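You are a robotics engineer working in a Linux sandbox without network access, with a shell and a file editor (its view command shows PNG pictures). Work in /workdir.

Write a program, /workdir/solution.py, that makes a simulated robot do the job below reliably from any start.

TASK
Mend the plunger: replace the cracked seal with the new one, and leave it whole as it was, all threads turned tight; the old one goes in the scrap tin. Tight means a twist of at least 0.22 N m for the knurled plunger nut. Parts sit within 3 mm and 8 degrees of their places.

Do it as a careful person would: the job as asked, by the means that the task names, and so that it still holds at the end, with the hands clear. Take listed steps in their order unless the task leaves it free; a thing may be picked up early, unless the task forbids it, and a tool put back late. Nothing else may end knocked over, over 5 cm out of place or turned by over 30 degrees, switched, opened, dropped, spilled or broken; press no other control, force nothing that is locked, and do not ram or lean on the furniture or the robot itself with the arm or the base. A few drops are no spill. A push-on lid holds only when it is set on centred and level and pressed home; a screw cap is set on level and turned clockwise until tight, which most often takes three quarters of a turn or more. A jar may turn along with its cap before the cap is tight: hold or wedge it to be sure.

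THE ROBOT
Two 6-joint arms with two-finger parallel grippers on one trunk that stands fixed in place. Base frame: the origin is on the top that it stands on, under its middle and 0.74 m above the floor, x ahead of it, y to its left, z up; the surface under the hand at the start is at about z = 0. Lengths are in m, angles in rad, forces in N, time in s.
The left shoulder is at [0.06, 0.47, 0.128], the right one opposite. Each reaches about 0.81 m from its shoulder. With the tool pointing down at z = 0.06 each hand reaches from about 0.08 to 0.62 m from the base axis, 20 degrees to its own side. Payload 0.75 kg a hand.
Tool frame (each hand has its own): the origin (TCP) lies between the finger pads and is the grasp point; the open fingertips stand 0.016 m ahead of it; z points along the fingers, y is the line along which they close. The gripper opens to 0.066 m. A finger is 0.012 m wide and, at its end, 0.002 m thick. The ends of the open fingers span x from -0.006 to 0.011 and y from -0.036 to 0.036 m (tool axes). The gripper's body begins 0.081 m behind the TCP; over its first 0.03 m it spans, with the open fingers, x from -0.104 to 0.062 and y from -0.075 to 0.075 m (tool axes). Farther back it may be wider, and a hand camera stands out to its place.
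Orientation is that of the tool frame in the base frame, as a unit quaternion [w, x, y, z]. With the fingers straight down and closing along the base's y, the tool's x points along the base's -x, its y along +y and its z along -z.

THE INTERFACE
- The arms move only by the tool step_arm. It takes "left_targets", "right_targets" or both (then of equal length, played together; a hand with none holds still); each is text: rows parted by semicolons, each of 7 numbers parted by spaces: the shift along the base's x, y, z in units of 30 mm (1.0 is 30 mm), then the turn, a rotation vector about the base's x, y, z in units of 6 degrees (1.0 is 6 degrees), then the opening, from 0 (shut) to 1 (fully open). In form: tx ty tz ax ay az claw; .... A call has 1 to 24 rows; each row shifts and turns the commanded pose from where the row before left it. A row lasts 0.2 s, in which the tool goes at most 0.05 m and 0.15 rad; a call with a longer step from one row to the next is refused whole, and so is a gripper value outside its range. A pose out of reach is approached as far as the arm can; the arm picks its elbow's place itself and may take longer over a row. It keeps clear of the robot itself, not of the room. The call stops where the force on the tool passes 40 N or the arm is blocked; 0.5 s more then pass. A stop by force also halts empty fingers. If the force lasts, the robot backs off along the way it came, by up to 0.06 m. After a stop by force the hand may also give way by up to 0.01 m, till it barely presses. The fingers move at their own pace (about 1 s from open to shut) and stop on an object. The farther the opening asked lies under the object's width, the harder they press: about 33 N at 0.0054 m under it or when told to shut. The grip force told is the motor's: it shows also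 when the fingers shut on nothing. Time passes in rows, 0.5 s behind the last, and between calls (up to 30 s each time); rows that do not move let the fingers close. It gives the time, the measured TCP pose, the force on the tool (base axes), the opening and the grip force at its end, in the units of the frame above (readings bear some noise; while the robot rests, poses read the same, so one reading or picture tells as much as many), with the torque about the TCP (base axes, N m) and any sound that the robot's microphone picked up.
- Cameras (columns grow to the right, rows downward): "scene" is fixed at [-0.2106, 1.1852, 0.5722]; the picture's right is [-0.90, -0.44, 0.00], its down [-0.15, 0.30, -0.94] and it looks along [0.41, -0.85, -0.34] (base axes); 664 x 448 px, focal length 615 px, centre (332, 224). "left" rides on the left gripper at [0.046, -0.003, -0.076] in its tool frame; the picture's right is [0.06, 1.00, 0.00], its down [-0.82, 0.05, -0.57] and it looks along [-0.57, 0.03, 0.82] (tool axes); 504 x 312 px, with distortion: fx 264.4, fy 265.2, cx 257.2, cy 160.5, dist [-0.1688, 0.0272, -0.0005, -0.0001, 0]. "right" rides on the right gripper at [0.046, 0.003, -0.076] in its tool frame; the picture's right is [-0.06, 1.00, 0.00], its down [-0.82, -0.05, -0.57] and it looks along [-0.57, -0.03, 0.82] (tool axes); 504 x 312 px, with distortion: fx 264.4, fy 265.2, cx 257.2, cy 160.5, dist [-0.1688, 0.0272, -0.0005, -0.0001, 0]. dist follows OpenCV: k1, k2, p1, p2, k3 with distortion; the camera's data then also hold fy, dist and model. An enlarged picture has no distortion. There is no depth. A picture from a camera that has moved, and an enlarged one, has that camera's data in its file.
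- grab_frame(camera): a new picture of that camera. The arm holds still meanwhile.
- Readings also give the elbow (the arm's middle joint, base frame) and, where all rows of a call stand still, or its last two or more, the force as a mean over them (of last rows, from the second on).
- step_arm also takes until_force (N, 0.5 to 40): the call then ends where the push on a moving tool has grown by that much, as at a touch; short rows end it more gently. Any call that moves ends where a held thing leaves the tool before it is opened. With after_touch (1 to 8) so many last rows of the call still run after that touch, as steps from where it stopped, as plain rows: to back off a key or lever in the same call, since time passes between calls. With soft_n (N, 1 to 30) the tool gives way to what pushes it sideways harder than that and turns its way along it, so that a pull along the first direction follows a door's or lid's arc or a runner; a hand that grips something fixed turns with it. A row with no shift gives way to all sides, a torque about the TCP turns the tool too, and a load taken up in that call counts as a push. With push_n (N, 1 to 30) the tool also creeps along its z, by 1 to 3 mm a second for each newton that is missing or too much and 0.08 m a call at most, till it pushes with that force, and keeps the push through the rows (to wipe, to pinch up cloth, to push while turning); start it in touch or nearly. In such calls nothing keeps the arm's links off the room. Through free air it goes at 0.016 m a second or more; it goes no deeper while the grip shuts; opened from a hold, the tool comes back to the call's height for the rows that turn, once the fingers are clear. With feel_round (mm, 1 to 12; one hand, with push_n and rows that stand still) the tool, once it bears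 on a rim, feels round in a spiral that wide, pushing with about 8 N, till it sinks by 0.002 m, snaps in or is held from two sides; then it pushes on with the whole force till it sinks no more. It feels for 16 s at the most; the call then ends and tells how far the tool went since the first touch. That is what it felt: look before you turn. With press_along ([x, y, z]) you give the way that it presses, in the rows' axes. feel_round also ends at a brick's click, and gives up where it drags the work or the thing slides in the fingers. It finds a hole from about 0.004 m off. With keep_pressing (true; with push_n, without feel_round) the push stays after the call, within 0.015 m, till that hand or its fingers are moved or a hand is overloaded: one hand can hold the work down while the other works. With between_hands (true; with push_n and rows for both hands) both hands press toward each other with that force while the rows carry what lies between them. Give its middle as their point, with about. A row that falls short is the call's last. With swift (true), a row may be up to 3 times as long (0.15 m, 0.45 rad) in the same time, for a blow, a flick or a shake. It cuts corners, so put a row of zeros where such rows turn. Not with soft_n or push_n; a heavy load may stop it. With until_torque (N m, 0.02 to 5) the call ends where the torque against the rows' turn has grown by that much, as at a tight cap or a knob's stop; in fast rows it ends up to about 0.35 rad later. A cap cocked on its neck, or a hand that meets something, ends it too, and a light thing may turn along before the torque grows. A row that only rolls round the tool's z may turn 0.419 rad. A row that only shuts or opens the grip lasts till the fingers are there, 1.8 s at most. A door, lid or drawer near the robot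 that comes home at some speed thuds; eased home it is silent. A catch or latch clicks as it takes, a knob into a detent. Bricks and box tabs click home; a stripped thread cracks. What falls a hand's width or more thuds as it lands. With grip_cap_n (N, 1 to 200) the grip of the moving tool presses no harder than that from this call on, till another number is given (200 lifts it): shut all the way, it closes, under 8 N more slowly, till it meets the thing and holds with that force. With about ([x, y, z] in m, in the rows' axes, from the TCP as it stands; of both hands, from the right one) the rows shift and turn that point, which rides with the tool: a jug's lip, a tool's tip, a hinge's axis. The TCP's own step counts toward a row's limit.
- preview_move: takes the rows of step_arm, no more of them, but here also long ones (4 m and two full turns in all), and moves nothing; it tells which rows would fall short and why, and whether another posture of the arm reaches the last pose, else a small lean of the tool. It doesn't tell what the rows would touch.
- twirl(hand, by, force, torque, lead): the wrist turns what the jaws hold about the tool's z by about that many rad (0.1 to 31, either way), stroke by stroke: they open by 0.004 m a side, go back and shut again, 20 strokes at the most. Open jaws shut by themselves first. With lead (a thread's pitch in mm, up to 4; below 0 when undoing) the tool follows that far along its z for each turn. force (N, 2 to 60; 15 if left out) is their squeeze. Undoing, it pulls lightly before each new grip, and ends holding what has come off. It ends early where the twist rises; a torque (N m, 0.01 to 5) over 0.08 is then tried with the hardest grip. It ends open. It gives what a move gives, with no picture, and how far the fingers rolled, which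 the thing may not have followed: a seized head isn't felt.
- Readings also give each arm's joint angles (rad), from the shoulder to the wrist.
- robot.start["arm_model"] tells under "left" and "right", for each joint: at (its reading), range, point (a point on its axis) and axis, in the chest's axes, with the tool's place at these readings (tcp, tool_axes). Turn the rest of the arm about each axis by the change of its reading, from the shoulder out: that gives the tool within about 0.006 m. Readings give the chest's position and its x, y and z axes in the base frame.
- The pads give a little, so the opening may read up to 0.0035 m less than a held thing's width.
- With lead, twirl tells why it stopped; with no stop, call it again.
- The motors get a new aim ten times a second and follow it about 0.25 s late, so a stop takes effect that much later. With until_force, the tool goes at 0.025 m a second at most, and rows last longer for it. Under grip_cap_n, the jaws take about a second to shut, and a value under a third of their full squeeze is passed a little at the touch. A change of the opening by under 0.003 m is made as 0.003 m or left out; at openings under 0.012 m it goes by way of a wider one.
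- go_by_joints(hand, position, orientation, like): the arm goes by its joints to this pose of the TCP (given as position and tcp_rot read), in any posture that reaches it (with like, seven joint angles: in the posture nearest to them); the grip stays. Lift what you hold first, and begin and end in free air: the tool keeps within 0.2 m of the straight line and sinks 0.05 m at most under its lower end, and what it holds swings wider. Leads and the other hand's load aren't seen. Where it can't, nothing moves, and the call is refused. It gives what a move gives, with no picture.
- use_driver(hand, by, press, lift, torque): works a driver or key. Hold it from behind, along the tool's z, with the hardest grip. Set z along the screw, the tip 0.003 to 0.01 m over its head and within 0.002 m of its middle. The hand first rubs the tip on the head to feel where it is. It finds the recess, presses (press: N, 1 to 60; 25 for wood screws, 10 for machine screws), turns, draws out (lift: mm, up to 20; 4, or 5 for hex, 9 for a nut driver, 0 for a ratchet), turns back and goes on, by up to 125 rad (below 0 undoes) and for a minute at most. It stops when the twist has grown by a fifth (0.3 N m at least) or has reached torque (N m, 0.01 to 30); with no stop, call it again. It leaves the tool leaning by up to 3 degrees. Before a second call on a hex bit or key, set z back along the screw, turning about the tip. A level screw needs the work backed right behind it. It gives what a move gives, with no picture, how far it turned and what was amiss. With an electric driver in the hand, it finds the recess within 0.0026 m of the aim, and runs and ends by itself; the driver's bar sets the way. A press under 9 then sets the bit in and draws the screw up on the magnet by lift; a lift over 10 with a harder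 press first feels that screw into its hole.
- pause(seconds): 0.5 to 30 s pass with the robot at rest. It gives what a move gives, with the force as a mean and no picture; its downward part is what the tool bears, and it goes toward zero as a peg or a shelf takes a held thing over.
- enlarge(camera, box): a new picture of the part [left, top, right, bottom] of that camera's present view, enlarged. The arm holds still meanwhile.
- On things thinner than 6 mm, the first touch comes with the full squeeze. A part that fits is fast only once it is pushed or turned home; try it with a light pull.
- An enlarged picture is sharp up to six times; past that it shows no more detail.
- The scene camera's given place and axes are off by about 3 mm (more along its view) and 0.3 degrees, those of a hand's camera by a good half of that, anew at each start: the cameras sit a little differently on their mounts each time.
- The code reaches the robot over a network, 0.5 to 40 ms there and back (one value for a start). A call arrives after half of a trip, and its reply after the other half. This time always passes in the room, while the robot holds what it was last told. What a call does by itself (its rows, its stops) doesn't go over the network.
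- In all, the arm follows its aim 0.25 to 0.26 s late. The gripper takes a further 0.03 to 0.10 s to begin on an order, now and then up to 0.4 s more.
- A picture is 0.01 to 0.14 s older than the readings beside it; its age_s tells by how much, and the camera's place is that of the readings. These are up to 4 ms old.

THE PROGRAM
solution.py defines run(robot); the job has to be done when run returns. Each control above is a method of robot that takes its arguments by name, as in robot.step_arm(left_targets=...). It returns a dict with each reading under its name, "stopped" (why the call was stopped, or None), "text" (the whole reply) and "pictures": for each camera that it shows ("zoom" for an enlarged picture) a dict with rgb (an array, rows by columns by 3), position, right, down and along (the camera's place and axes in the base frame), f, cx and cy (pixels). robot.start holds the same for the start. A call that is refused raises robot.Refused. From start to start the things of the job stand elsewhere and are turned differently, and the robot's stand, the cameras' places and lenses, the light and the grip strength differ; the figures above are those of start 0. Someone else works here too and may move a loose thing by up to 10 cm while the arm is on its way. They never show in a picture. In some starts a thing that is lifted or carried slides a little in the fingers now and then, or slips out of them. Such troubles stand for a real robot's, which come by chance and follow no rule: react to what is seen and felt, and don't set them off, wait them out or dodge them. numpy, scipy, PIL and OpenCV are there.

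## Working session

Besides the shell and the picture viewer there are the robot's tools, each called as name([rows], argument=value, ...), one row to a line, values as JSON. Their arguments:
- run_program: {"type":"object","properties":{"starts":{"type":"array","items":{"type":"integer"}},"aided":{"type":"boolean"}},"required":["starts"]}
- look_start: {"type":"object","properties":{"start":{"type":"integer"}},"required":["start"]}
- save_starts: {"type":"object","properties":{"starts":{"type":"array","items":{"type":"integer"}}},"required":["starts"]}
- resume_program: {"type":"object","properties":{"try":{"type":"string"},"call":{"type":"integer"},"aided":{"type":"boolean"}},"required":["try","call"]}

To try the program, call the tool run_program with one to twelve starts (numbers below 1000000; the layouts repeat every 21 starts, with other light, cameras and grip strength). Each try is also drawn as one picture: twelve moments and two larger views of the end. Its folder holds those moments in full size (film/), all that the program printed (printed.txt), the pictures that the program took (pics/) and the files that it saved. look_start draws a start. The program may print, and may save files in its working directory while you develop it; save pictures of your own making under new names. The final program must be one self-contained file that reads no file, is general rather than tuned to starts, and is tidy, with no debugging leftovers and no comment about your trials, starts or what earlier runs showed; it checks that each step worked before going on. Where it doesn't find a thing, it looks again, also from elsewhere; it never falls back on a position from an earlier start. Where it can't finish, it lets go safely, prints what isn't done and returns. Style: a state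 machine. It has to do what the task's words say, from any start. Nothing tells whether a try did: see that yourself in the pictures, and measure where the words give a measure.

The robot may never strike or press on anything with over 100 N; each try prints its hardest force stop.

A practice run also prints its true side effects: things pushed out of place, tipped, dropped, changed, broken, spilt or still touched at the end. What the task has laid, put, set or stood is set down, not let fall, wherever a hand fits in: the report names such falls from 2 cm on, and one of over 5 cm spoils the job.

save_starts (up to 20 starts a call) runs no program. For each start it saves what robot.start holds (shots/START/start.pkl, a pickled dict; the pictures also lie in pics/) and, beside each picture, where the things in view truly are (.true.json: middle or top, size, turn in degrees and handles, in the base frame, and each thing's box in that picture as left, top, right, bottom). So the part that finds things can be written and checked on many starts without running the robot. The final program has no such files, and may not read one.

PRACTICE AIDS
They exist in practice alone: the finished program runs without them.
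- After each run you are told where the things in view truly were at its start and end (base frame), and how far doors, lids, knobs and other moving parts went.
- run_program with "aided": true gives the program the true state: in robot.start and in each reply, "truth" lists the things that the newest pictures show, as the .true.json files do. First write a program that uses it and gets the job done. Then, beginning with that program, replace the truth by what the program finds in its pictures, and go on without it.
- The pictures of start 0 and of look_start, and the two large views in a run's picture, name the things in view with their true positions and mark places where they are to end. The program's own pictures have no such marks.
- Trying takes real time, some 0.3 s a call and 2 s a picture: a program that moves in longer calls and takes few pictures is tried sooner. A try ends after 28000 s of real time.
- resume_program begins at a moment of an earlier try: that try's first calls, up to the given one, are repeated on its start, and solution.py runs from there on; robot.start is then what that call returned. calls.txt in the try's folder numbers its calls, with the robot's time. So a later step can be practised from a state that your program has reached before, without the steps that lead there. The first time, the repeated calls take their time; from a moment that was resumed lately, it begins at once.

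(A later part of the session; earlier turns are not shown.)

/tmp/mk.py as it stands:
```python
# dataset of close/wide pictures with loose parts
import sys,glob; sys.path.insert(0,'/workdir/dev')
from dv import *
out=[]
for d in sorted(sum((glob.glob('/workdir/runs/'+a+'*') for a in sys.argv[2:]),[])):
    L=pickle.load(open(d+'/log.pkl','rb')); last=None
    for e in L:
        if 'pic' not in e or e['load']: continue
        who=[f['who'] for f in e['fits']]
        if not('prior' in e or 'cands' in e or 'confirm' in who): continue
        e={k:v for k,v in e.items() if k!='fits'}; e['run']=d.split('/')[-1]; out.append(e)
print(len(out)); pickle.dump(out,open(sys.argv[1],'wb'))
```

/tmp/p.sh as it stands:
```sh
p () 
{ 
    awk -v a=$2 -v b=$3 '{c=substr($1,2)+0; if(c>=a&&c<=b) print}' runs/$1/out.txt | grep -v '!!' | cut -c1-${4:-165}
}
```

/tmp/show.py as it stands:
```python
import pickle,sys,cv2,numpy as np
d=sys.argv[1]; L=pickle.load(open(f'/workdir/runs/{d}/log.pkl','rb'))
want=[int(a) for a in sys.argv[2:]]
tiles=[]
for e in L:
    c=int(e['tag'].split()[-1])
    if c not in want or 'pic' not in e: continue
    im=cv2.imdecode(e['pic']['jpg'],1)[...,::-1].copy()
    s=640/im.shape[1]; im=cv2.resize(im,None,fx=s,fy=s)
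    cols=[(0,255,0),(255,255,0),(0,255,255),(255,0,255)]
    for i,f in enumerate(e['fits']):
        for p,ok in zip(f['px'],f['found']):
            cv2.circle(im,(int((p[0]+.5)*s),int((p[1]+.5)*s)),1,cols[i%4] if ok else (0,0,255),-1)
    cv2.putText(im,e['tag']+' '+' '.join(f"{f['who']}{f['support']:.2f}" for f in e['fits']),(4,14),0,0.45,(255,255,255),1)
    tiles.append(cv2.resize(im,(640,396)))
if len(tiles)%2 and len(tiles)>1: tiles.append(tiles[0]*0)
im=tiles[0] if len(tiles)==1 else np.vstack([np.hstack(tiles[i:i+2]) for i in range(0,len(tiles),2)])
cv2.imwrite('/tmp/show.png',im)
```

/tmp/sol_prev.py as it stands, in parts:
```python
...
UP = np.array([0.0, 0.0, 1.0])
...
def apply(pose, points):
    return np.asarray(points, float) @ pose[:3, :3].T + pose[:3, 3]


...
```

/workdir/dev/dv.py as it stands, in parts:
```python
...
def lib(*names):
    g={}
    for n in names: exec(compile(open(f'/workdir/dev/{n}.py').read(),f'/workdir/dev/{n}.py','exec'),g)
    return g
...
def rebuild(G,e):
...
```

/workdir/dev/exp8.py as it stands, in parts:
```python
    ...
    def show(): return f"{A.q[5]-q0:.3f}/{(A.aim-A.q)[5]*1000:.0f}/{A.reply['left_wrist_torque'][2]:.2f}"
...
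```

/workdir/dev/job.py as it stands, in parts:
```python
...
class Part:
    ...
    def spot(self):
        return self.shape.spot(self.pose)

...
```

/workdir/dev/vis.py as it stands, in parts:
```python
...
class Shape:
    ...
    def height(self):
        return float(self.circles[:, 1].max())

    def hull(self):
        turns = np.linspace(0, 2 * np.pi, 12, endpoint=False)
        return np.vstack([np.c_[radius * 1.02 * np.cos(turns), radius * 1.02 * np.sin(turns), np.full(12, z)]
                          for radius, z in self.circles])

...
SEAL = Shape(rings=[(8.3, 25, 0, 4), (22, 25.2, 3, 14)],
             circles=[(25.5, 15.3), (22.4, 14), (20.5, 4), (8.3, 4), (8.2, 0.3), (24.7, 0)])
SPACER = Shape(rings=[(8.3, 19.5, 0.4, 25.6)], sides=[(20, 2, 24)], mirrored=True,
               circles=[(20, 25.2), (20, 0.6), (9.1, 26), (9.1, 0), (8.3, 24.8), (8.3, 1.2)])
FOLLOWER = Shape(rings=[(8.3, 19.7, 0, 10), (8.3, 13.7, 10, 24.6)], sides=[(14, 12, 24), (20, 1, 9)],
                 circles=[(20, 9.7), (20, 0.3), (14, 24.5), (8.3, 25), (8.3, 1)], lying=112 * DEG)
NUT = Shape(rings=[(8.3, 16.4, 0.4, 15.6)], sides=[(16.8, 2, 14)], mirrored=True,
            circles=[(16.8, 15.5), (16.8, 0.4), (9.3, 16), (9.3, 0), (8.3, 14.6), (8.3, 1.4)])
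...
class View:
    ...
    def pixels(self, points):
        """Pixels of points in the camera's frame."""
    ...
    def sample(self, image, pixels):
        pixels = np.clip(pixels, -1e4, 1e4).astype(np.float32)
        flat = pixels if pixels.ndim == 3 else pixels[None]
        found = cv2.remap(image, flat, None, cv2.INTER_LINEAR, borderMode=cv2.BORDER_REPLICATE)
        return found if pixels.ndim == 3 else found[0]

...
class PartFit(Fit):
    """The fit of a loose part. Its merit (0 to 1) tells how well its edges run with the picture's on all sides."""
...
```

```bash
cd /workdir; . /tmp/p.sh; p 019_start17 100 215 175 | grep -v settle
```

```text
[105 141s]    take follower [ 2.5 -0.  29.8] p0 0.0274 32.4
[106 143s] INVERT follower
[106 143s] PUT_ASIDE follower
[108 146s]    hold True [ 2.5  0.  31.9] p0.7 s0.93/132 gap 0.0274
[108 146s]    rest [264. 234.   0.] t0/0 tool [265.7 231.7  31.6] yaw -49 lean -1 room 55
[110 149s]    release follower [264.2 235.3  -0.9] t1/-145 lead [ 0.  0.  0. -1. -0. -0.]
[114 152s]    locate follower True [263.7 234.2   1.3] t0/179 m0.81 llower[264, 226, 13]
[114 152s] FETCH follower
[114 152s]    plan_grip left [265.2 226.7  28.1] yaw -79 lean -32
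[116 158s]    locate follower False [263.7 234.2   1.3] t0/179 m0.86 llower[264, 226, 13]
[116 158s] SEARCH follower
[118 163s]    candidates follower ['[260.9 231.5  -3.4]', '[314.5 399.3  13.5]', '[417.6 107.3   3.3]'] llower[264, 226, 13]
[119 163s]    identify follower True [260.9 231.5  -3.4] [260.8 231.5  -2.4] t0/-158 m0.95
[119 163s]    plan_grip left [262.2 224.   24.4] yaw -80 lean -32
[121 174s]    locate follower False [260.8 231.5  -2.4] t0/-158 m0.87 llower[264, 226, 13]
[123 179s]    candidates follower ['[260.7 230.7  -4.4]', '[313.7 398.7  14.4]', '[421.9 111.4   2.6]'] llower[264, 226, 13]
[124 179s]    identify follower True [260.7 230.7  -4.4] [260.2 231.1  -2.4] t0/-166 m0.93
[124 179s]    plan_grip left [261.5 223.6  24.3] yaw -80 lean -32
[126 191s]    locate follower True [263.3 235.7  -1. ] t0/0 m0.90 llower[264, 226, 13]
[126 191s]    plan_grip left [264.7 228.2  25.7] yaw -79 lean -32
[126 191s] FETCH follower
[126 191s]    plan_grip left [264.7 228.2  25.7] yaw -79 lean -32
[128 195s]    locate follower True [263.5 236.3   2.2] t0/19 m0.87 llower[264, 226, 13]
[128 195s]    plan_grip left [265.  228.7  29. ] yaw -79 lean -32
[130 200s]    take follower [-9.4 -0.  27.4] p32 0.0274 33.1
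[132 201s]    hold True [-9.7  0.1 27.3] p32.5 s0.96/127 gap 0.0274
[132 201s] DROP follower table [174.4 172.9 102.4] yaw 10 lean 93
[136 214s] RECOVER follower
[142 229s] SEARCH follower
[144 234s]    candidates follower ['[317.1 405.7   3.1]', '[247.3 174.4  -1.4]'] llower[256, 165, 22]t37/3.0
[145 234s]    identify follower True [317.1 405.7   3.1] [314.9 408.3  12.8] t112/46 m0.69
[145 234s]    plan_grip left [315.4 408.9  41.1] yaw 46 lean -32
[148 246s]    locate follower True [335.2 390.   17.4] t180/-86 m0.82 llower[256, 165, 22]t37/3.0
[148 246s]    plan_grip left [340.7 395.3  45. ] yaw 44 lean -32
[150 250s]    locate follower True [337.2 390.9  19.9] t180/-167 m0.76 llower[256, 165, 22]t37/3.0
[150 250s]    plan_grip left [342.7 396.2  47.5] yaw 44 lean -32
[150 250s] FETCH follower
[150 250s]    plan_grip left [342.7 396.2  47.5] yaw 44 lean -32
[152 254s]    locate follower True [337.3 391.   19.6] t180/-123 m0.73 llower[256, 165, 22]t37/3.0
[152 254s]    plan_grip left [342.8 396.4  47.2] yaw 44 lean -32
[155 259s] SETBACK Setback('the fingers missed the follower')
[155 259s] RECOVER follower
[160 268s] FETCH follower
[160 268s]    plan_grip left [345.  390.9  47.2] yaw -1 lean -32
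[163 272s]    locate follower True [314.5 399.4  14.6] t165/166 m0.76 llower[256, 165, 22]t37/3.0
[163 272s]    plan_grip left [323.8 397.1  44.5] yaw -14 lean -32
[165 275s]    locate follower True [311.2 400.2  15.4] t180/162 m0.80 llower[256, 165, 22]t37/3.0
[165 275s]    plan_grip left [318.6 398.1  43. ] yaw -16 lean -32
[173 284s] SETBACK Setback('the fingers missed the follower')
[173 284s] RECOVER follower
[179 293s] FETCH follower
[179 293s]    plan_grip left [318.6 402.1  43. ] yaw 14 lean -32
[182 296s]    locate follower True [315.6 420.8  17.6] t180/147 m0.80 llower[256, 165, 22]t37/3.0
[182 296s]    plan_grip left [322.9 423.3  45.2] yaw 19 lean -32
[184 300s]    locate follower True [317.2 421.6  18.6] t180/-166 m0.77 llower[256, 165, 22]t37/3.0
[184 300s]    plan_grip left [324.4 424.1  46.2] yaw 19 lean -32
[190 309s] SETBACK Setback('the fingers missed the follower')
[190 309s] RECOVER follower
[195 317s] FETCH follower
[195 317s]    plan_grip left [323.  416.6  46.2] yaw -41 lean -32
[198 322s]    locate follower True [309.5 423.8  13.9] t180/140 m0.81 llower[256, 165, 22]t37/3.0
[198 322s]    plan_grip left [315.4 418.8  41.5] yaw -40 lean -32
[200 328s] SETBACK Setback('the fingers missed the follower')
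[200 328s] RECOVER follower
[206 336s] FETCH follower
[206 336s]    plan_grip left [312.1 416.6  41.5] yaw -70 lean -32
[209 341s]    locate follower True [288.1 440.2   8.6] t165/122 m0.77 llower[256, 165, 22]t37/3.0
[212 352s]    locate follower True [290.9 435.    9.1] t180/128 m0.81 llower[256, 165, 22]t37/3.0
[212 352s]    plan_grip left [292.  442.6  36.7] yaw 81 lean -32
[214 358s]    locate follower True [300.9 436.1  19.3] t180/-142 m0.73 llower[256, 165, 22]t37/3.0
[214 358s]    plan_grip left [301.9 443.7  46.9] yaw 82 lean -32
```

```bash
cd /workdir; python3 /tmp/mk.py /tmp/ds19.pkl 019; cat > /tmp/hue.py <<'E'
import sys,glob; sys.path.insert(0,'/workdir/dev')
from dv import *
G=lib('geo','vis','find'); globals().update(G)
SH={'knurled plunger nut':NUT,'seal':SEAL,'cracked seal':SEAL,'brass spacer':SPACER,'brass follower':FOLLOWER}
NM={'nut':'knurled plunger nut','spacer':'brass spacer','follower':'brass follower','cracked seal':'cracked seal','new seal':'seal','upper seal':'seal'}
R=[]
for f in ['/tmp/ds.pkl','/tmp/ds15.pkl','/tmp/ds19.pkl']:
  for e in pickle.load(open(f,'rb')):
    if 'part_pose' not in e or 'part' not in e: continue
    sh=SH[NM[e['part']]]; s=sh.spot(e['part_pose'])
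    near=[t for t in e['truth'] if t['name'] in SH and np.linalg.norm(np.array(t['centre'][:2])-s[:2])<0.018 and t['centre'][2]<0.05]
    if not near or near[0]['name']!=NM[e['part']]: continue
    v=rebuild(G,e); fit=PartFit(v,sh,e['part_pose'])
    if fit.merit<0.6: continue
    m=UP*sh.height()/2
    px=v.pixels(apply(fit.pose,m+0.7*(sh.hull()-m))); h=v.sample(v.hues,px)
    R.append((near[0]['name'],near[0]['tilt'],e['run'],e['tag'],h))
pickle.dump(R,open('/tmp/hue.pkl','wb'))
import matplotlib
E
python3 /tmp/hue.py 2>&1 | tail -1; cat > /tmp/hue2.py <<'E'
import pickle,numpy as np,cv2
R=pickle.load(open('/tmp/hue.pkl','rb')); im=np.full((700,1400,3),255,np.uint8)
C={'knurled plunger nut':(255,0,0),'seal':(0,120,255),'cracked seal':(0,0,0),'brass spacer':(0,170,0),'brass follower':(200,0,200)}
for k in range(2):
  for g in np.arange(-2,2,.2):
    x=int(700*k+200+g*400); y=int(150-g*300)
    if 700*k<x<700*k+700: cv2.line(im,(x,0),(x,700),(225,225,225)); cv2.putText(im,f'{g:.1f}',(x,690),0,.4,(0,0,0))
    cv2.line(im,(700*k,y),(700*k+700,y),(225,225,225)); cv2.putText(im,f'{g:.1f}',(700*k,y),0,.4,(0,0,0))
for n,t,run,tag,h in R:
    r,b=np.median(h,0); cv2.circle(im,(int(200+r*400),int(150-b*300)),3 if t<30 else 6,C[n],1)
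    o=np.argsort(h[:,1]-h[:,0]); r,b=np.median(h[o[:len(o)//2]],0); cv2.circle(im,(int(900+r*400),int(150-b*300)),3 if t<30 else 6,C[n],1)
cv2.imwrite('/tmp/show.png',im); print(len(R))
E
python3 /tmp/hue2.py
```

```text
295
ModuleNotFoundError: No module named 'matplotlib'
631
```

View /tmp/show.png

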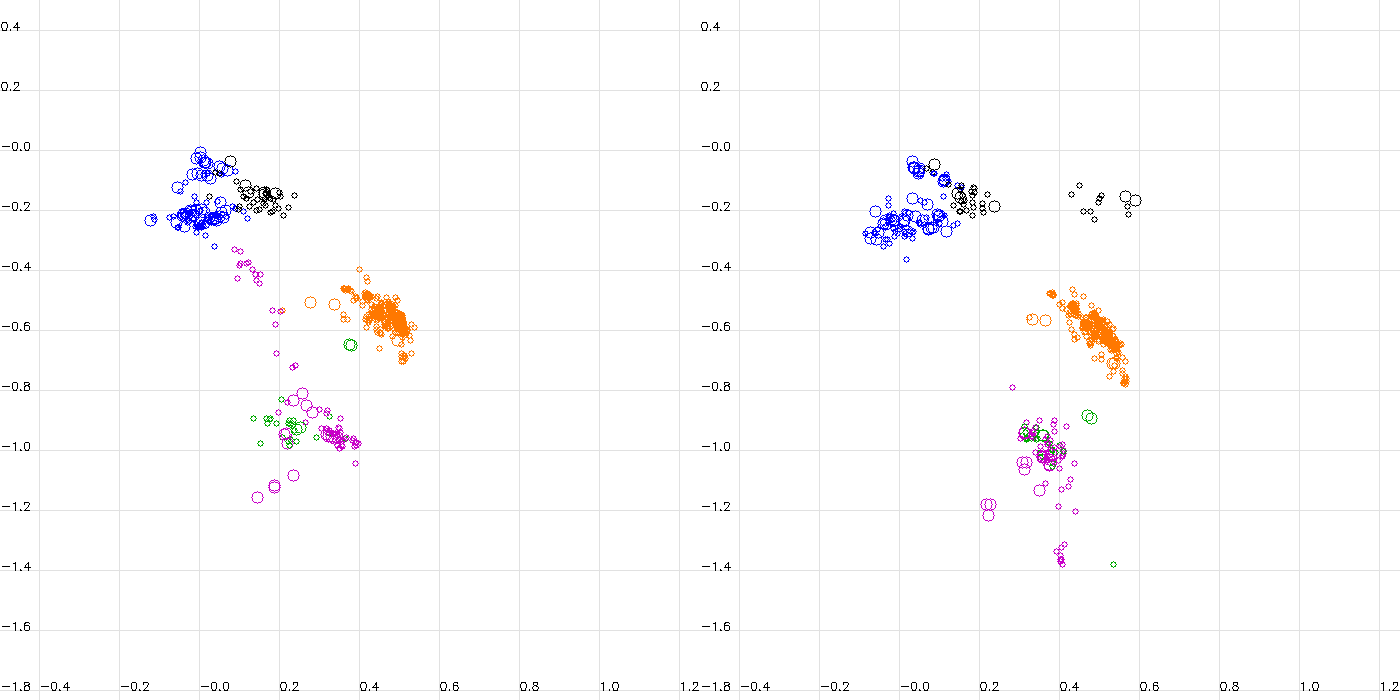

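```bash
cd /workdir; . /tmp/p.sh; for s in 4 6; do echo == $s; grep -E "^\[[0-9 s]*\] [A-Z]|identify|locate .* False|release|take" runs/019_start$s/out.txt | cut -c1-120 | sed 's/lead.*//' | awk '/DROP/{f=1} f' | head -75; done
```

```text
== 4
[111 155s] DROP follower table [182.8 147.  102.8] yaw -136 lean 97
[115 168s] RECOVER follower
[121 183s] SEARCH follower
[124 187s]    identify follower True [254.3 137.5  -3.6] [253.8 138.9  -1.8] t113/132 m0.81
[127 200s] FETCH follower
[132 209s]    take follower [-3.1 -0.   8.3] p99 0.0397 32.8
[134 211s] PUT_ASIDE follower
[139 217s]    release follower [203.9  60.7  -2.6] t66/110 
[145 226s] FETCH follower
[149 234s]    take follower [-2.1 -0.   9.5] p99 0.0397 32.7
[151 235s] PUT_ASIDE follower
[156 243s]    release follower [168.6 197.8  -3.8] t66/111 
[160 248s]    locate follower False [168. 198.   0.] t112/112 m0.25 llower[175, 223, 18]t114/76.0
[160 248s] SEARCH follower
[167 268s]    identify follower False [418.5  83.6   4.2] m0.43
[170 281s]    identify follower True [175.  220.2  -2.7] [175.9 221.8   0.2] t115/127 m0.88
[172 293s] FETCH follower
[180 304s]    take follower [-3.6 -0.   7.7] p106 0.0397 33.4
[182 305s] PUT_ASIDE follower
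[187 313s]    release follower [276.  185.4  -1.1] t75/98 
[195 336s] FETCH follower
[199 343s]    take follower [-1.6  0.   9.8] p99 0.0397 32.7
[201 344s] PUT_ASIDE follower
[206 351s]    release follower [264.3  79.7  -3.5] t66/118 
[210 356s]    locate follower False [264.  78.   0.] t112/117 m0.20 llower[271, 107, 18]t114/29.0
[210 356s] SEARCH follower
[215 368s]    identify follower False [403.1 102.3   1.6] m0.62
[216 368s]    identify follower True [478.   37.5   0.8] [476.7  54.9   2.6] t112/173 m0.63
[218 376s]    locate follower False [476.7  54.9   2.6] t112/173 m0.15 llower[271, 107, 18]t114/29.0
[222 384s]    identify follower True [278.1  95.4  -5.2] [276.1 105.9  -0.4] t114/130 m0.82
[224 393s] FETCH follower
[230 403s]    take follower [-1.2 -0.   9.6] p99 0.0397 32.9
[232 404s] PUT_ASIDE follower
[237 413s]    release follower [276.1 184.8  -1.7] t64/97 
[244 429s] FETCH follower
[252 440s]    take follower [ 7.7 -0.  10.3] p-99 0.0392 32.8
[254 441s] PUT_ASIDE follower
[260 458s]    release follower [240.   78.8  -6.1] t46/-95 
[266 467s] LIFT_OFF follower
[274 479s]    take upper seal [ 2.8  0.  20.2] p-0 0.0491 32.8
[275 481s] PUT_ASIDE upper seal
[279 487s]    release upper seal [183.5  72.5  -0.4] t1/99 
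[283 490s] LIFT_OFF upper seal
[293 503s]    take spacer [ 3.3 -0.  30. ] p-0 0.0394 32.8
[294 505s] PUT_ASIDE spacer
[298 511s]    release spacer [154.9 199.1  -0.5] t0/148 
[302 514s] LIFT_OFF spacer
[310 526s]    take cracked seal [ 2.5 -0.  19.4] p-0 0.0489 33.2
[311 528s] DROP cracked seal plate [446.1  82.1 133.8] yaw 3 lean 49
[314 535s] RECOVER cracked seal
[319 544s] SEARCH cracked seal
[322 547s]    identify cracked seal True [485.8  98.    1.4] [486.   98.7   0.4] t22/-8 m0.81
[324 558s] FETCH cracked seal
[330 567s]    take cracked seal [ 5.5 -0.  16.7] p-21 0.05 33.1
[332 568s] PUT_ASIDE cracked seal
[337 577s]    release cracked seal [204.7 -18.1   1.8] t0/10 
[341 581s] FETCH new seal
[346 594s]    take new seal [ 2.6  0.  21.6] p-0 0.0497 33.1
[348 595s] THREAD_ON new seal
[378 620s]    release new seal [398.3 104.7  59.9] t0/144 
[382 623s] FETCH spacer
[389 632s]    take spacer [ 2.1  0.  29.4] p0 0.04 32.9
[391 634s] THREAD_ON spacer
[401 644s]    release spacer [396.3 106.5  62. ] t1/137 
[405 647s] FETCH upper seal
[411 656s]    take upper seal [ 2.1 -0.  17.1] p-0 0.0497 33.0
[413 657s] THREAD_ON upper seal
[423 668s]    release upper seal [396.6 106.5  86.4] t1/114 
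[427 671s] FETCH follower
[435 680s]    take follower [ 3.5 -0.  28.6] p-0 0.0273 33.3
[437 682s] THREAD_ON follower
[448 692s]    release follower [397.4 105.   93.3] t1/147 
[452 694s] FETCH nut
[458 702s]    take nut [ 2.5 -0.  19. ] p-0 0.0332 32.4
[460 704s] THREAD_ON nut
== 6
[240 535s] DROP follower table [265.2 -47.3 109.1] yaw -108 lean 96
[244 548s] RECOVER follower
[250 563s] SEARCH follower
[253 568s]    identify follower True [239.8 -95.1   1.2] [240.3 -97.6  -2. ] t0/64 m0.95
[256 580s] LIFT_OFF follower
[261 590s]    take upper seal [ 3.4  0.  19.2] p-0 0.0497 32.7
[262 592s] DROP upper seal board [389.5 349.6 120.5] yaw 59 lean 70
[266 603s] RECOVER upper seal
[272 614s] SEARCH upper seal
[275 616s]    identify upper seal True [415.9 369.5   0.2] [413.  370.8   5.9] t22/-66 m0.87
[277 626s] FETCH upper seal
[281 632s]    take upper seal [ 4.5  0.  17.6] p-21 0.0483 32.9
[283 634s] PUT_ASIDE upper seal
[288 645s]    release upper seal [300.  209.8   0.9] t0/139 
[292 649s] LIFT_OFF upper seal
[301 661s]    take spacer [ 2.7  0.  29.7] p-0 0.0398 32.7
[302 663s] PUT_ASIDE spacer
[306 669s]    release spacer [287.3 124.8   0.7] t0/7 
[310 672s] LIFT_OFF spacer
[320 683s]    take cracked seal [ 1.3  0.  19. ] p0 0.0499 33.0
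[321 685s] PUT_ASIDE cracked seal
[325 692s]    release cracked seal [203.1  -6.4  -0.3] t0/109 
[329 695s] FETCH new seal
[334 708s]    take new seal [ 2.6  0.  23.1] p-0 0.0483 32.4
[336 709s] THREAD_ON new seal
[356 726s]    release new seal [429.3 159.   55.9] t0/129 
[360 730s] FETCH spacer
[366 738s]    take spacer [ 2.2  0.  28.7] p-0 0.0393 32.5
[368 739s] THREAD_ON spacer
[378 748s]    release spacer [429.  159.1  61.1] t1/136 
[382 752s] FETCH upper seal
[388 761s]    take upper seal [ 3.   0.  18.7] p-0 0.0483 33.4
[390 762s] THREAD_ON upper seal
[400 772s]    release upper seal [429.  159.1  86.6] t0/173 
[404 775s] FETCH follower
[413 787s]    take follower [ 6.9  0.  30.1] p-9 0.0271 33.2
[415 788s] THREAD_ON follower
[425 798s]    release follower [429.9 158.7  90.5] t0/171 
[429 801s] FETCH nut
[432 805s]    locate nut False [238.9 172.8   0.4] t0/-45 m0.00 er nut[212, 98, 8]
[432 805s] SEARCH nut
[435 809s]    identify nut True [203.1 108.1   5.2] [205.3 102.8   1.2] t0/-14 m0.89
[437 816s] FETCH nut
[444 824s]    take nut [ 2.8 -0.  18.6] p0 0.0324 33.3
[446 825s] THREAD_ON nut
[462 843s]    release nut [429.4 158.6 125.1] t3/163 
[463 845s] TIGHTEN nut
[470 853s]    take nut [ 0.1 -0.  14.3] p-0 0.0329 33.0
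[473 859s]    release nut [429.8 158.6 124.9] t1/-177 
[483 869s]    take nut [ 2.5  0.  14.2] p-1 0.0331 33.5
[486 874s]    release nut [428.  158.7 123.9] t1/-170 
[498 886s]    take nut [ 2.3  0.  13.4] p-1 0.0322 32.9
[501 892s]    release nut [427.9 159.  121.6] t1/-162 
[510 903s]    take nut [ 1.6  0.  13.1] p-0 0.0329 32.5
[513 908s]    release nut [427.4 159.3 118.9] t0/-97 
[518 916s]    take nut [ 0.5  0.  12.6] p-0 0.0329 33.2
[521 920s]    release nut [427.6 159.2 117.3] t0/-32 
[529 930s]    take nut [ 1.3 -0.  13.3] p-0 0.0322 33.1
[545 944s]    release nut [427.2 159.8 116. ] t0/-152 
[550 948s] FETCH cracked seal
[563 968s]    take cracked seal [ 3.7 -0.  19.6] p-0 0.0492 33.3
[565 969s] PUT_IN_TIN cracked seal
[571 975s]    release cracked seal [358.8 -74.8   7.6] t0/-88 
[575 978s] FINISH cracked seal
```

```bash
cd /workdir; . /tmp/p.sh; p 019_start6 85 240 170 | grep -v -E "settle|sight|hold" | head -120
```

```text
[85 126s]    locate nut True [238.9 172.8   0.4] t0/-45 m0.78 er nut[237, 169, 8]
[85 126s] LIFT_OFF nut
[88 131s]    on_rod follower True [ 0.1 -0.  91.1] s0.89/111
[93 135s]    take follower [ 1.3 -0.  29.8] p1 0.0271 32.8
[94 137s] INVERT follower
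[94 137s] PUT_ASIDE follower
[96 140s]    rest [288. 114.   0.] t0/0 tool [288.9 112.4  30.7] yaw -57 lean -1 room 54
[98 143s]    release follower [286.5 112.7  -0.3] t1/141 lead [-1.  0. -0.  4. -0.  0.]
[102 146s]    locate follower True [286.  112.3   0.2] t0/68 m0.87 llower[283, 108, 13]
[102 146s] FETCH follower
[102 146s]    plan_grip left [290.1 105.8  27. ] yaw -58 lean -32
[104 150s]    locate follower False [286.  112.3   0.2] t0/68 m0.92 llower[283, 108, 13]
[104 150s] SEARCH follower
[106 155s]    candidates follower ['[280.7 107.8  -3.6]', '[388.6 398.    3.7]'] llower[283, 108, 13]
[107 155s]    identify follower True [280.7 107.8  -3.6] [280.3 109.   -1.3] t0/110 m0.94
[107 155s]    plan_grip left [284.3 102.4  25.5] yaw -59 lean -32
[109 165s]    locate follower False [280.3 109.   -1.3] t0/110 m0.90 llower[283, 108, 13]
[111 171s]    candidates follower ['[272.3 113.1   5.8]'] llower[283, 108, 13]
[112 171s]    identify follower True [272.3 113.1   5.8] [274.7 107.3  -0.4] t0/73 m0.95
[112 171s]    plan_grip left [278.6 100.6  26.4] yaw -59 lean -32
[114 183s]    locate follower False [274.7 107.3  -0.4] t0/73 m0.85 llower[283, 108, 13]
[116 188s]    candidates follower ['[281.3 111.1  -3.1]'] llower[283, 108, 13]
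[117 188s]    identify follower True [281.3 111.1  -3.1] [281.2 112.6   0.4] t0/67 m0.91
[117 188s]    plan_grip left [285.2 106.1  27.2] yaw -58 lean -32
[119 197s]    locate follower False [281.2 112.6   0.4] t0/67 m0.91 llower[283, 108, 13]
[121 204s]    candidates follower [] llower[283, 108, 13]
[123 210s]    candidates follower ['[278.3 114.4  -1. ]'] llower[283, 108, 13]
[124 210s]    identify follower True [278.3 114.4  -1. ] [277.7 114.3  -0.5] t0/31 m0.94
[124 210s]    plan_grip left [275.9 106.8  26.3] yaw -104 lean -32
[126 220s]    locate follower True [287.2 111.8   0.6] t0/-23 m0.90 llower[283, 108, 13]
[126 220s]    plan_grip left [285.6 104.3  27.4] yaw -103 lean -32
[126 220s] FETCH follower
[126 220s]    plan_grip left [285.6 104.3  27.4] yaw -103 lean -32
[128 224s]    locate follower False [287.2 111.8   0.6] t0/-23 m0.87 llower[283, 108, 13]
[128 224s] SEARCH follower
[130 229s]    candidates follower ['[280.9 107.4  -3.2]', '[385.4 401.5  14. ]'] llower[283, 108, 13]
[131 229s]    identify follower True [280.9 107.4  -3.2] [280.4 108.8  -0.7] t0/113 m0.94
[131 229s]    plan_grip left [284.4 102.3  26.1] yaw -59 lean -32
[133 239s]    locate follower False [280.4 108.8  -0.7] t0/113 m0.89 llower[283, 108, 13]
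[135 244s]    candidates follower ['[272.1 113.8   5.4]'] llower[283, 108, 13]
[136 244s]    identify follower True [272.1 113.8   5.4] [275.3 106.   -1.4] t0/76 m0.94
[136 244s]    plan_grip left [279.2  99.4  25.4] yaw -59 lean -32
[138 255s]    locate follower False [275.3 106.   -1.4] t0/76 m0.87 llower[283, 108, 13]
[140 260s]    candidates follower ['[281.1 111.2  -3.4]'] llower[283, 108, 13]
[141 260s]    identify follower True [281.1 111.2  -3.4] [280.6 112.6   0.3] t0/48 m0.90
[141 260s]    plan_grip left [284.6 106.   27. ] yaw -58 lean -32
[143 268s]    locate follower False [280.6 112.6   0.3] t0/48 m0.90 llower[283, 108, 13]
[145 274s]    candidates follower [] llower[283, 108, 13]
[147 281s]    candidates follower ['[278.4 113.8  -1.7]', '[284.  131.   16.2]'] llower[283, 108, 13]
[148 281s]    identify follower True [278.4 113.8  -1.7] [277.9 114.6  -0.7] t0/29 m0.94
[148 281s]    plan_grip left [276.1 107.1  26.1] yaw -104 lean -32
[150 291s]    locate follower True [287.4 112.2  -0.5] t0/-47 m0.89 llower[283, 108, 13]
[150 291s]    plan_grip left [285.7 104.7  26.3] yaw -103 lean -32
[150 291s] FETCH follower
[150 291s]    plan_grip left [285.7 104.7  26.3] yaw -103 lean -32
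[152 294s]    locate follower False [287.4 112.2  -0.5] t0/-47 m0.87 llower[283, 108, 13]
[152 294s] SEARCH follower
[154 300s]    candidates follower ['[281.3 107.6  -3.7]', '[388.4 400.4  13.7]'] llower[283, 108, 13]
[155 300s]    identify follower True [281.3 107.6  -3.7] [279.4 108.3  -1.1] t0/103 m0.94
[155 300s]    plan_grip left [283.4 101.7  25.6] yaw -59 lean -32
[157 309s]    locate follower False [279.4 108.3  -1.1] t0/103 m0.88 llower[283, 108, 13]
[159 314s]    candidates follower ['[275.7 105.7  -2.3]'] llower[283, 108, 13]
[160 314s]    identify follower True [275.7 105.7  -2.3] [274.9 107.6  -2.9] t0/47 m0.93
[160 314s]    plan_grip left [278.8 100.9  23.8] yaw -59 lean -32
[162 324s]    locate follower False [274.9 107.6  -2.9] t0/47 m0.85 llower[283, 108, 13]
[164 327s]    candidates follower ['[281.4 111.2  -2.9]'] llower[283, 108, 13]
[165 327s]    identify follower True [281.4 111.2  -2.9] [281.2 112.3   0.5] t0/53 m0.91
[165 327s]    plan_grip left [285.2 105.8  27.2] yaw -58 lean -32
[167 334s]    locate follower False [281.2 112.3   0.5] t0/53 m0.91 llower[283, 108, 13]
[169 339s]    candidates follower [] llower[283, 108, 13]
[171 345s]    candidates follower ['[276.8 110.9  -6.1]', '[285.3 132.4  17.4]'] llower[283, 108, 13]
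[172 345s]    identify follower True [276.8 110.9  -6.1] [277.3 114.6  -0.4] t0/28 m0.94
[172 345s]    plan_grip left [275.5 107.1  26.4] yaw -104 lean -32
[174 354s]    locate follower True [287.3 112.    0.2] t0/-30 m0.88 llower[283, 108, 13]
[174 354s]    plan_grip left [285.6 104.5  26.9] yaw -103 lean -32
[174 354s] FETCH follower
[174 354s]    plan_grip left [285.6 104.5  26.9] yaw -103 lean -32
[176 358s]    locate follower False [287.3 112.    0.2] t0/-30 m0.87 llower[283, 108, 13]
[176 358s] SEARCH follower
[178 364s]    candidates follower ['[279.8 109.5   0.4]', '[385.  401.3  14.8]'] llower[283, 108, 13]
[179 364s]    identify follower True [279.8 109.5   0.4] [280.4 108.4  -1. ] t0/119 m0.95
[179 364s]    plan_grip left [284.4 101.8  25.8] yaw -59 lean -32
[181 373s]    locate follower False [280.4 108.4  -1. ] t0/119 m0.88 llower[283, 108, 13]
[183 379s]    candidates follower ['[271.2 113.2   7. ]'] llower[283, 108, 13]
[184 379s]    identify follower True [271.2 113.2   7. ] [274.6 106.6  -2.8] t0/62 m0.94
[184 379s]    plan_grip left [278.5 100.   23.9] yaw -59 lean -32
[186 390s]    locate follower False [274.6 106.6  -2.8] t0/62 m0.86 llower[283, 108, 13]
[188 394s]    candidates follower ['[281.4 111.2  -3.6]'] llower[283, 108, 13]
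[189 394s]    identify follower True [281.4 111.2  -3.6] [281.  112.8   0.4] t0/48 m0.92
[189 394s]    plan_grip left [285.  106.2  27.2] yaw -58 lean -32
[191 402s]    locate follower False [281.  112.8   0.4] t0/48 m0.91 llower[283, 108, 13]
[193 408s]    candidates follower [] llower[283, 108, 13]
[195 415s]    candidates follower ['[277.2 111.   -5.2]'] llower[283, 108, 13]
[196 415s]    identify follower True [277.2 111.   -5.2] [278.2 113.6  -0.6] t0/39 m0.95
[196 415s]    plan_grip left [276.4 106.2  26.2] yaw -104 lean -32
[198 424s]    locate follower True [287.2 111.9  -0.5] t0/-38 m0.90 llower[283, 108, 13]
[198 424s]    plan_grip left [285.5 104.5  26.3] yaw -103 lean -32
[198 424s] FETCH follower
[198 424s]    plan_grip left [285.5 104.5  26.3] yaw -103 lean -32
[200 427s]    locate follower False [287.2 111.9  -0.5] t0/-38 m0.90 llower[283, 108, 13]
[200 427s] SEARCH follower
[202 433s]    candidates follower ['[280.8 107.4  -4.2]', '[392.4 406.9   1.8]'] llower[283, 108, 13]
[203 433s]    identify follower True [280.8 107.4  -4.2] [280.1 108.8  -1.3] t0/107 m0.95
[203 433s]    plan_grip left [284.1 102.3  25.5] yaw -59 lean -32
[205 443s]    locate follower False [280.1 108.8  -1.3] t0/107 m0.88 llower[283, 108, 13]
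[207 448s]    candidates follower ['[276.  106.1  -2. ]'] llower[283, 108, 13]
[208 448s]    identify follower True [276.  106.1  -2. ] [275.5 107.1  -0.2] t0/78 m0.92
[208 448s]    plan_grip left [279.4 100.5  26.6] yaw -59 lean -32
[210 459s]    locate follower False [275.5 107.1  -0.2] t0/78 m0.85 llower[283, 108, 13]
[212 464s]    candidates follower ['[280.8 111.2  -3. ]'] llower[283, 108, 13]
[213 464s]    identify follower True [280.8 111.2  -3. ] [280.9 112.7   0.4] t0/50 m0.94
[213 464s]    plan_grip left [284.9 106.2  27.1] yaw -58 lean -32
[215 472s]    locate follower False [280.9 112.7   0.4] t0/50 m0.91 llower[283, 108, 13]
[217 478s]    candidates follower [] llower[283, 108, 13]
[219 485s]    candidates follower ['[277.2 110.3  -6.3]', '[284.7 129.3  16.1]'] llower[283, 108, 13]
[220 485s]    identify follower True [277.2 110.3  -6.3] [278.1 114.1  -0.5] t0/42 m0.93
[220 485s]    plan_grip left [276.3 106.7  26.2] yaw -104 lean -32
[222 496s]    locate follower False [278.1 114.1  -0.5] t0/42 m0.86 llower[283, 108, 13]
[225 504s]    candidates follower ['[288.8 105.8  -2.5]'] llower[283, 108, 13]
[226 504s]    identify follower True [288.8 105.8  -2.5] [289.3 106.1  -3.2] t0/10 m0.94
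```

```bash
cd /workdir; python3 - <<'E'
import pickle,glob,numpy as np
for d in sorted(glob.glob('runs/019*')):
    L=pickle.load(open(d+'/log.pkl','rb')); last={}
    for e in L:
        for t in e.get('truth',[]):
            if t['name'] in('scrap tin','plunger stand','plunger parts board') and 'size' in t and 'centre' in t:
                c=np.array(t['centre']); k=t['name']
                if k in last and np.linalg.norm(c-last[k][0])>0.0025: print(d,k,last[k][1],'->',e['tag'],(c-last[k][0])*1000)
                last[k]=(c,e['tag'])
E
grep -h "sight_tin" runs/019*/out.txt | cut -c1-150
```

```text
runs/019_start8 scrap tin fetch 207 -> fetch 218 [11. -8.  0.]
[3 4s]    sight_tin False s1.00/56 [6.8 2.6] None ap tin[353, -87, 18]
[376 539s]    sight_tin True s0.93/138 [0.6 0.8] [ 355.  -101.4] ap tin[353, -87, 18]
[378 541s]    sight_tin True s0.97/160 [1.1 0.8] [ 363.5 -107.2] ap tin[353, -87, 18]
[386 553s]    sight_tin True s1.00/84 [0.3 0.2] [353.5 -91.3] ap tin[353, -87, 18]
[388 554s]    sight_tin True s0.95/80 [0.2 0.2] [353.2 -92. ] ap tin[353, -87, 18]
[3 4s]    sight_tin False s1.00/105 [1.  5.3] None ap tin[399, -36, 18]
[482 656s]    sight_tin True s0.91/136 [1.2 1. ] [389.  -36.2] ap tin[399, -36, 18]
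[484 658s]    sight_tin True s0.99/160 [1.2 0.8] [394.6 -31.4] ap tin[399, -36, 18]
[494 672s]    sight_tin False s0.63/87 [0.4 0.2] [394.6 -31.4] ap tin[399, -36, 18]
[496 675s]    sight_tin True s0.90/96 [2.4 1.4] [399.1 -25.8] ap tin[399, -36, 18]
[498 678s]    sight_tin False s0.78/80 [0.4 0.2] [399.1 -25.8] ap tin[399, -36, 18]
[500 681s]    sight_tin True s0.92/72 [2.6 1.5] [401.7 -23.7] ap tin[399, -36, 18]
[502 684s]    sight_tin True s0.82/78 [0.3 0.2] [407.7 -30.4] ap tin[399, -36, 18]
[453 625s]    sight_tin True s0.99/130 [0.4 0.7] [ 394.9 -147.2] ap tin[398, -151, 18]
[455 628s]    sight_tin True s0.96/160 [1. 1.] [ 394.3 -151.7] ap tin[398, -151, 18]
[466 642s]    sight_tin True s0.94/80 [0.2 0.3] [ 397.4 -148.7] ap tin[398, -151, 18]
[5 7s]    sight_tin False s1.00/109 [0.8 7.4] None ap tin[399, -90, 18]
[464 621s]    sight_tin True s0.98/118 [0.6 0.4] [ 332.1 -133.9] ap tin[341, -141, 18]
[466 624s]    sight_tin True s1.00/160 [1.1 0.8] [ 335.  -136.6] ap tin[341, -141, 18]
[479 642s]    sight_tin True s0.96/76 [0.3 0.2] [ 335.2 -132.8] ap tin[341, -141, 18]
[3 4s]    sight_tin False s0.87/62 [4.9 3.9] None ap tin[341, -84, 18]
[583 843s]    sight_tin True s0.91/146 [0.6 0.5] [341.7 -86.9] ap tin[341, -84, 18]
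[585 845s]    sight_tin True s0.95/160 [1.  0.9] [346.6 -99.6] ap tin[341, -84, 18]
[595 858s]    sight_tin True s1.00/79 [0.2 0.2] [342.  -87.5] ap tin[341, -84, 18]
[597 859s]    sight_tin True s0.99/76 [0.3 0.2] [341.9 -87.6] ap tin[341, -84, 18]
[3 3s]    sight_tin False s1.00/56 [0.8 5.3] None ap tin[361, -76, 18]
[553 956s]    sight_tin True s0.95/142 [0.6 0.6] [356.6 -86.1] ap tin[361, -76, 18]
[555 958s]    sight_tin True s1.00/160 [1.  0.4] [367.5 -86.7] ap tin[361, -76, 18]
[567 972s]    sight_tin True s1.00/68 [0.7 0.2] [357.7 -76.2] ap tin[361, -76, 18]
[569 973s]    sight_tin True s0.96/74 [0.7 0.2] [357.5 -76.8] ap tin[361, -76, 18]
[446 575s]    sight_tin True s0.99/134 [0.7 0.8] [363.8 -72.6] ap tin[370, -79, 18]
[448 577s]    sight_tin True s1.00/160 [1.  0.5] [363.4 -72.3] ap tin[370, -79, 18]
[461 595s]    sight_tin True s1.00/72 [0.4 0.2] [368.  -73.9] ap tin[370, -79, 18]
```

```bash
cd /workdir; . /tmp/p.sh; p 019_start8 195 225 170 | grep -v -E "settle"; p 019_start10 484 510 170; python3 /tmp/show.py 019_start10 494 496 498 502
```

```text
[200 298s] SEARCH new seal
[202 303s]    candidates new seal ['[265.8 -25.2  -0.9]', '[255.4  -4.2  15.9]', '[268.3 -83.7   5.4]'] seal[280, -8, 8] seal[164, 126, 8] d seal[187, 7, 8]
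[203 303s]    identify new seal True [265.8 -25.2  -0.9] [266.2 -25.1   0.1] t0/167 m0.92
[205 315s]    locate new seal True [273.5 -20.4  -0.6] t0/67 m0.96 seal[280, -8, 8] seal[164, 126, 8] d seal[187, 7, 8]
[205 315s] FETCH new seal
[207 317s]    locate new seal True [273.3 -20.3  -1. ] t0/40 m0.95 seal[280, -8, 8] seal[164, 126, 8] d seal[187, 7, 8]
[216 328s]    take new seal [-0.8 -0.  15.7] p1 0.0486 33.0
[218 329s]    hold True [-1.  -0.1 16. ] p1.0 s0.92/198 gap 0.0486
[218 329s] THREAD_ON new seal
[220 332s]    hold True [-0.9 -0.1 15.9] p0.8 s0.85/200 gap 0.0486
[220 332s]    sight True s0.91/215 [384.2 126.7] rise 1.9 [1.4 3.5 0. ] foot [  3.5   6.  133.1]  stand[387, 137, 65] seal[391, 142, 140]t2/-3.0 seal[164, 126, 8] d seal[
[484 658s]    sight_tin True s0.99/160 [1.2 0.8] [394.6 -31.4] ap tin[399, -36, 18]
[484 658s]    find_tin [394.6 -31.4] ap tin[399, -36, 18]
[486 662s]    locate cracked seal True [195.8 -12.4   2.9] t180/-106 m0.85 seal[395, 141, 64] seal[394, 141, 94] d seal[198, -11, 8]t180/178.0
[489 666s]    settle [-2.4 -0.9  0.9] -> [ 0.3  0.4 -0.7] 2
[490 668s]    take cracked seal [ 1.9 -0.   5.3] p-180 0.0502 33.3
[492 669s]    hold True [ 2.5 -0.1  4.6] p-179.9 s0.81/128 gap 0.0502
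[492 669s] PUT_IN_TIN cracked seal
[494 672s]    hold True [ 2.7 -0.3  4.4] p179.8 s0.83/127 gap 0.0502
[494 672s]    sight_tin False s0.63/87 [0.4 0.2] [394.6 -31.4] ap tin[399, -36, 18]
[496 675s]    hold True [ 2.5 -0.1  5.1] p-179.8 s0.70/128 gap 0.0502
[496 675s]    sight_tin True s0.90/96 [2.4 1.4] [399.1 -25.8] ap tin[399, -36, 18]
[496 675s]    find_tin [399.1 -25.8] ap tin[399, -36, 18]
[498 678s]    hold True [ 2.7 -0.2  4.5] p-179.5 s0.86/125 gap 0.0502
[498 678s]    sight_tin False s0.78/80 [0.4 0.2] [399.1 -25.8] ap tin[399, -36, 18]
[500 681s]    hold True [ 2.6 -0.2  4.8] p-179.6 s0.77/127 gap 0.0502
[500 681s]    sight_tin True s0.92/72 [2.6 1.5] [401.7 -23.7] ap tin[399, -36, 18]
[500 681s]    find_tin [401.7 -23.7] ap tin[399, -36, 18]
[502 684s]    hold True [ 2.7 -0.2  4.4] p-179.6 s0.85/124 gap 0.0502
[502 684s]    sight_tin True s0.82/78 [0.3 0.2] [407.7 -30.4] ap tin[399, -36, 18]
[502 684s]    rest [407.7 -30.4  -1.3] t180/52 tool [409.2 -28.1  18.3] yaw 52 lean -0 room 0
[504 687s]    release cracked seal [410.4 -28.5   7. ] t179/67 lead [ 4.  1. -2. -2.  2.  2.]
[508 690s]    locate cracked seal True [410.7 -26.8   8.6] t180/-137 m0.87 seal[395, 141, 64] seal[394, 141, 94] d seal[411, -26, 12]t180/171.0
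[508 690s] FINISH cracked seal
```

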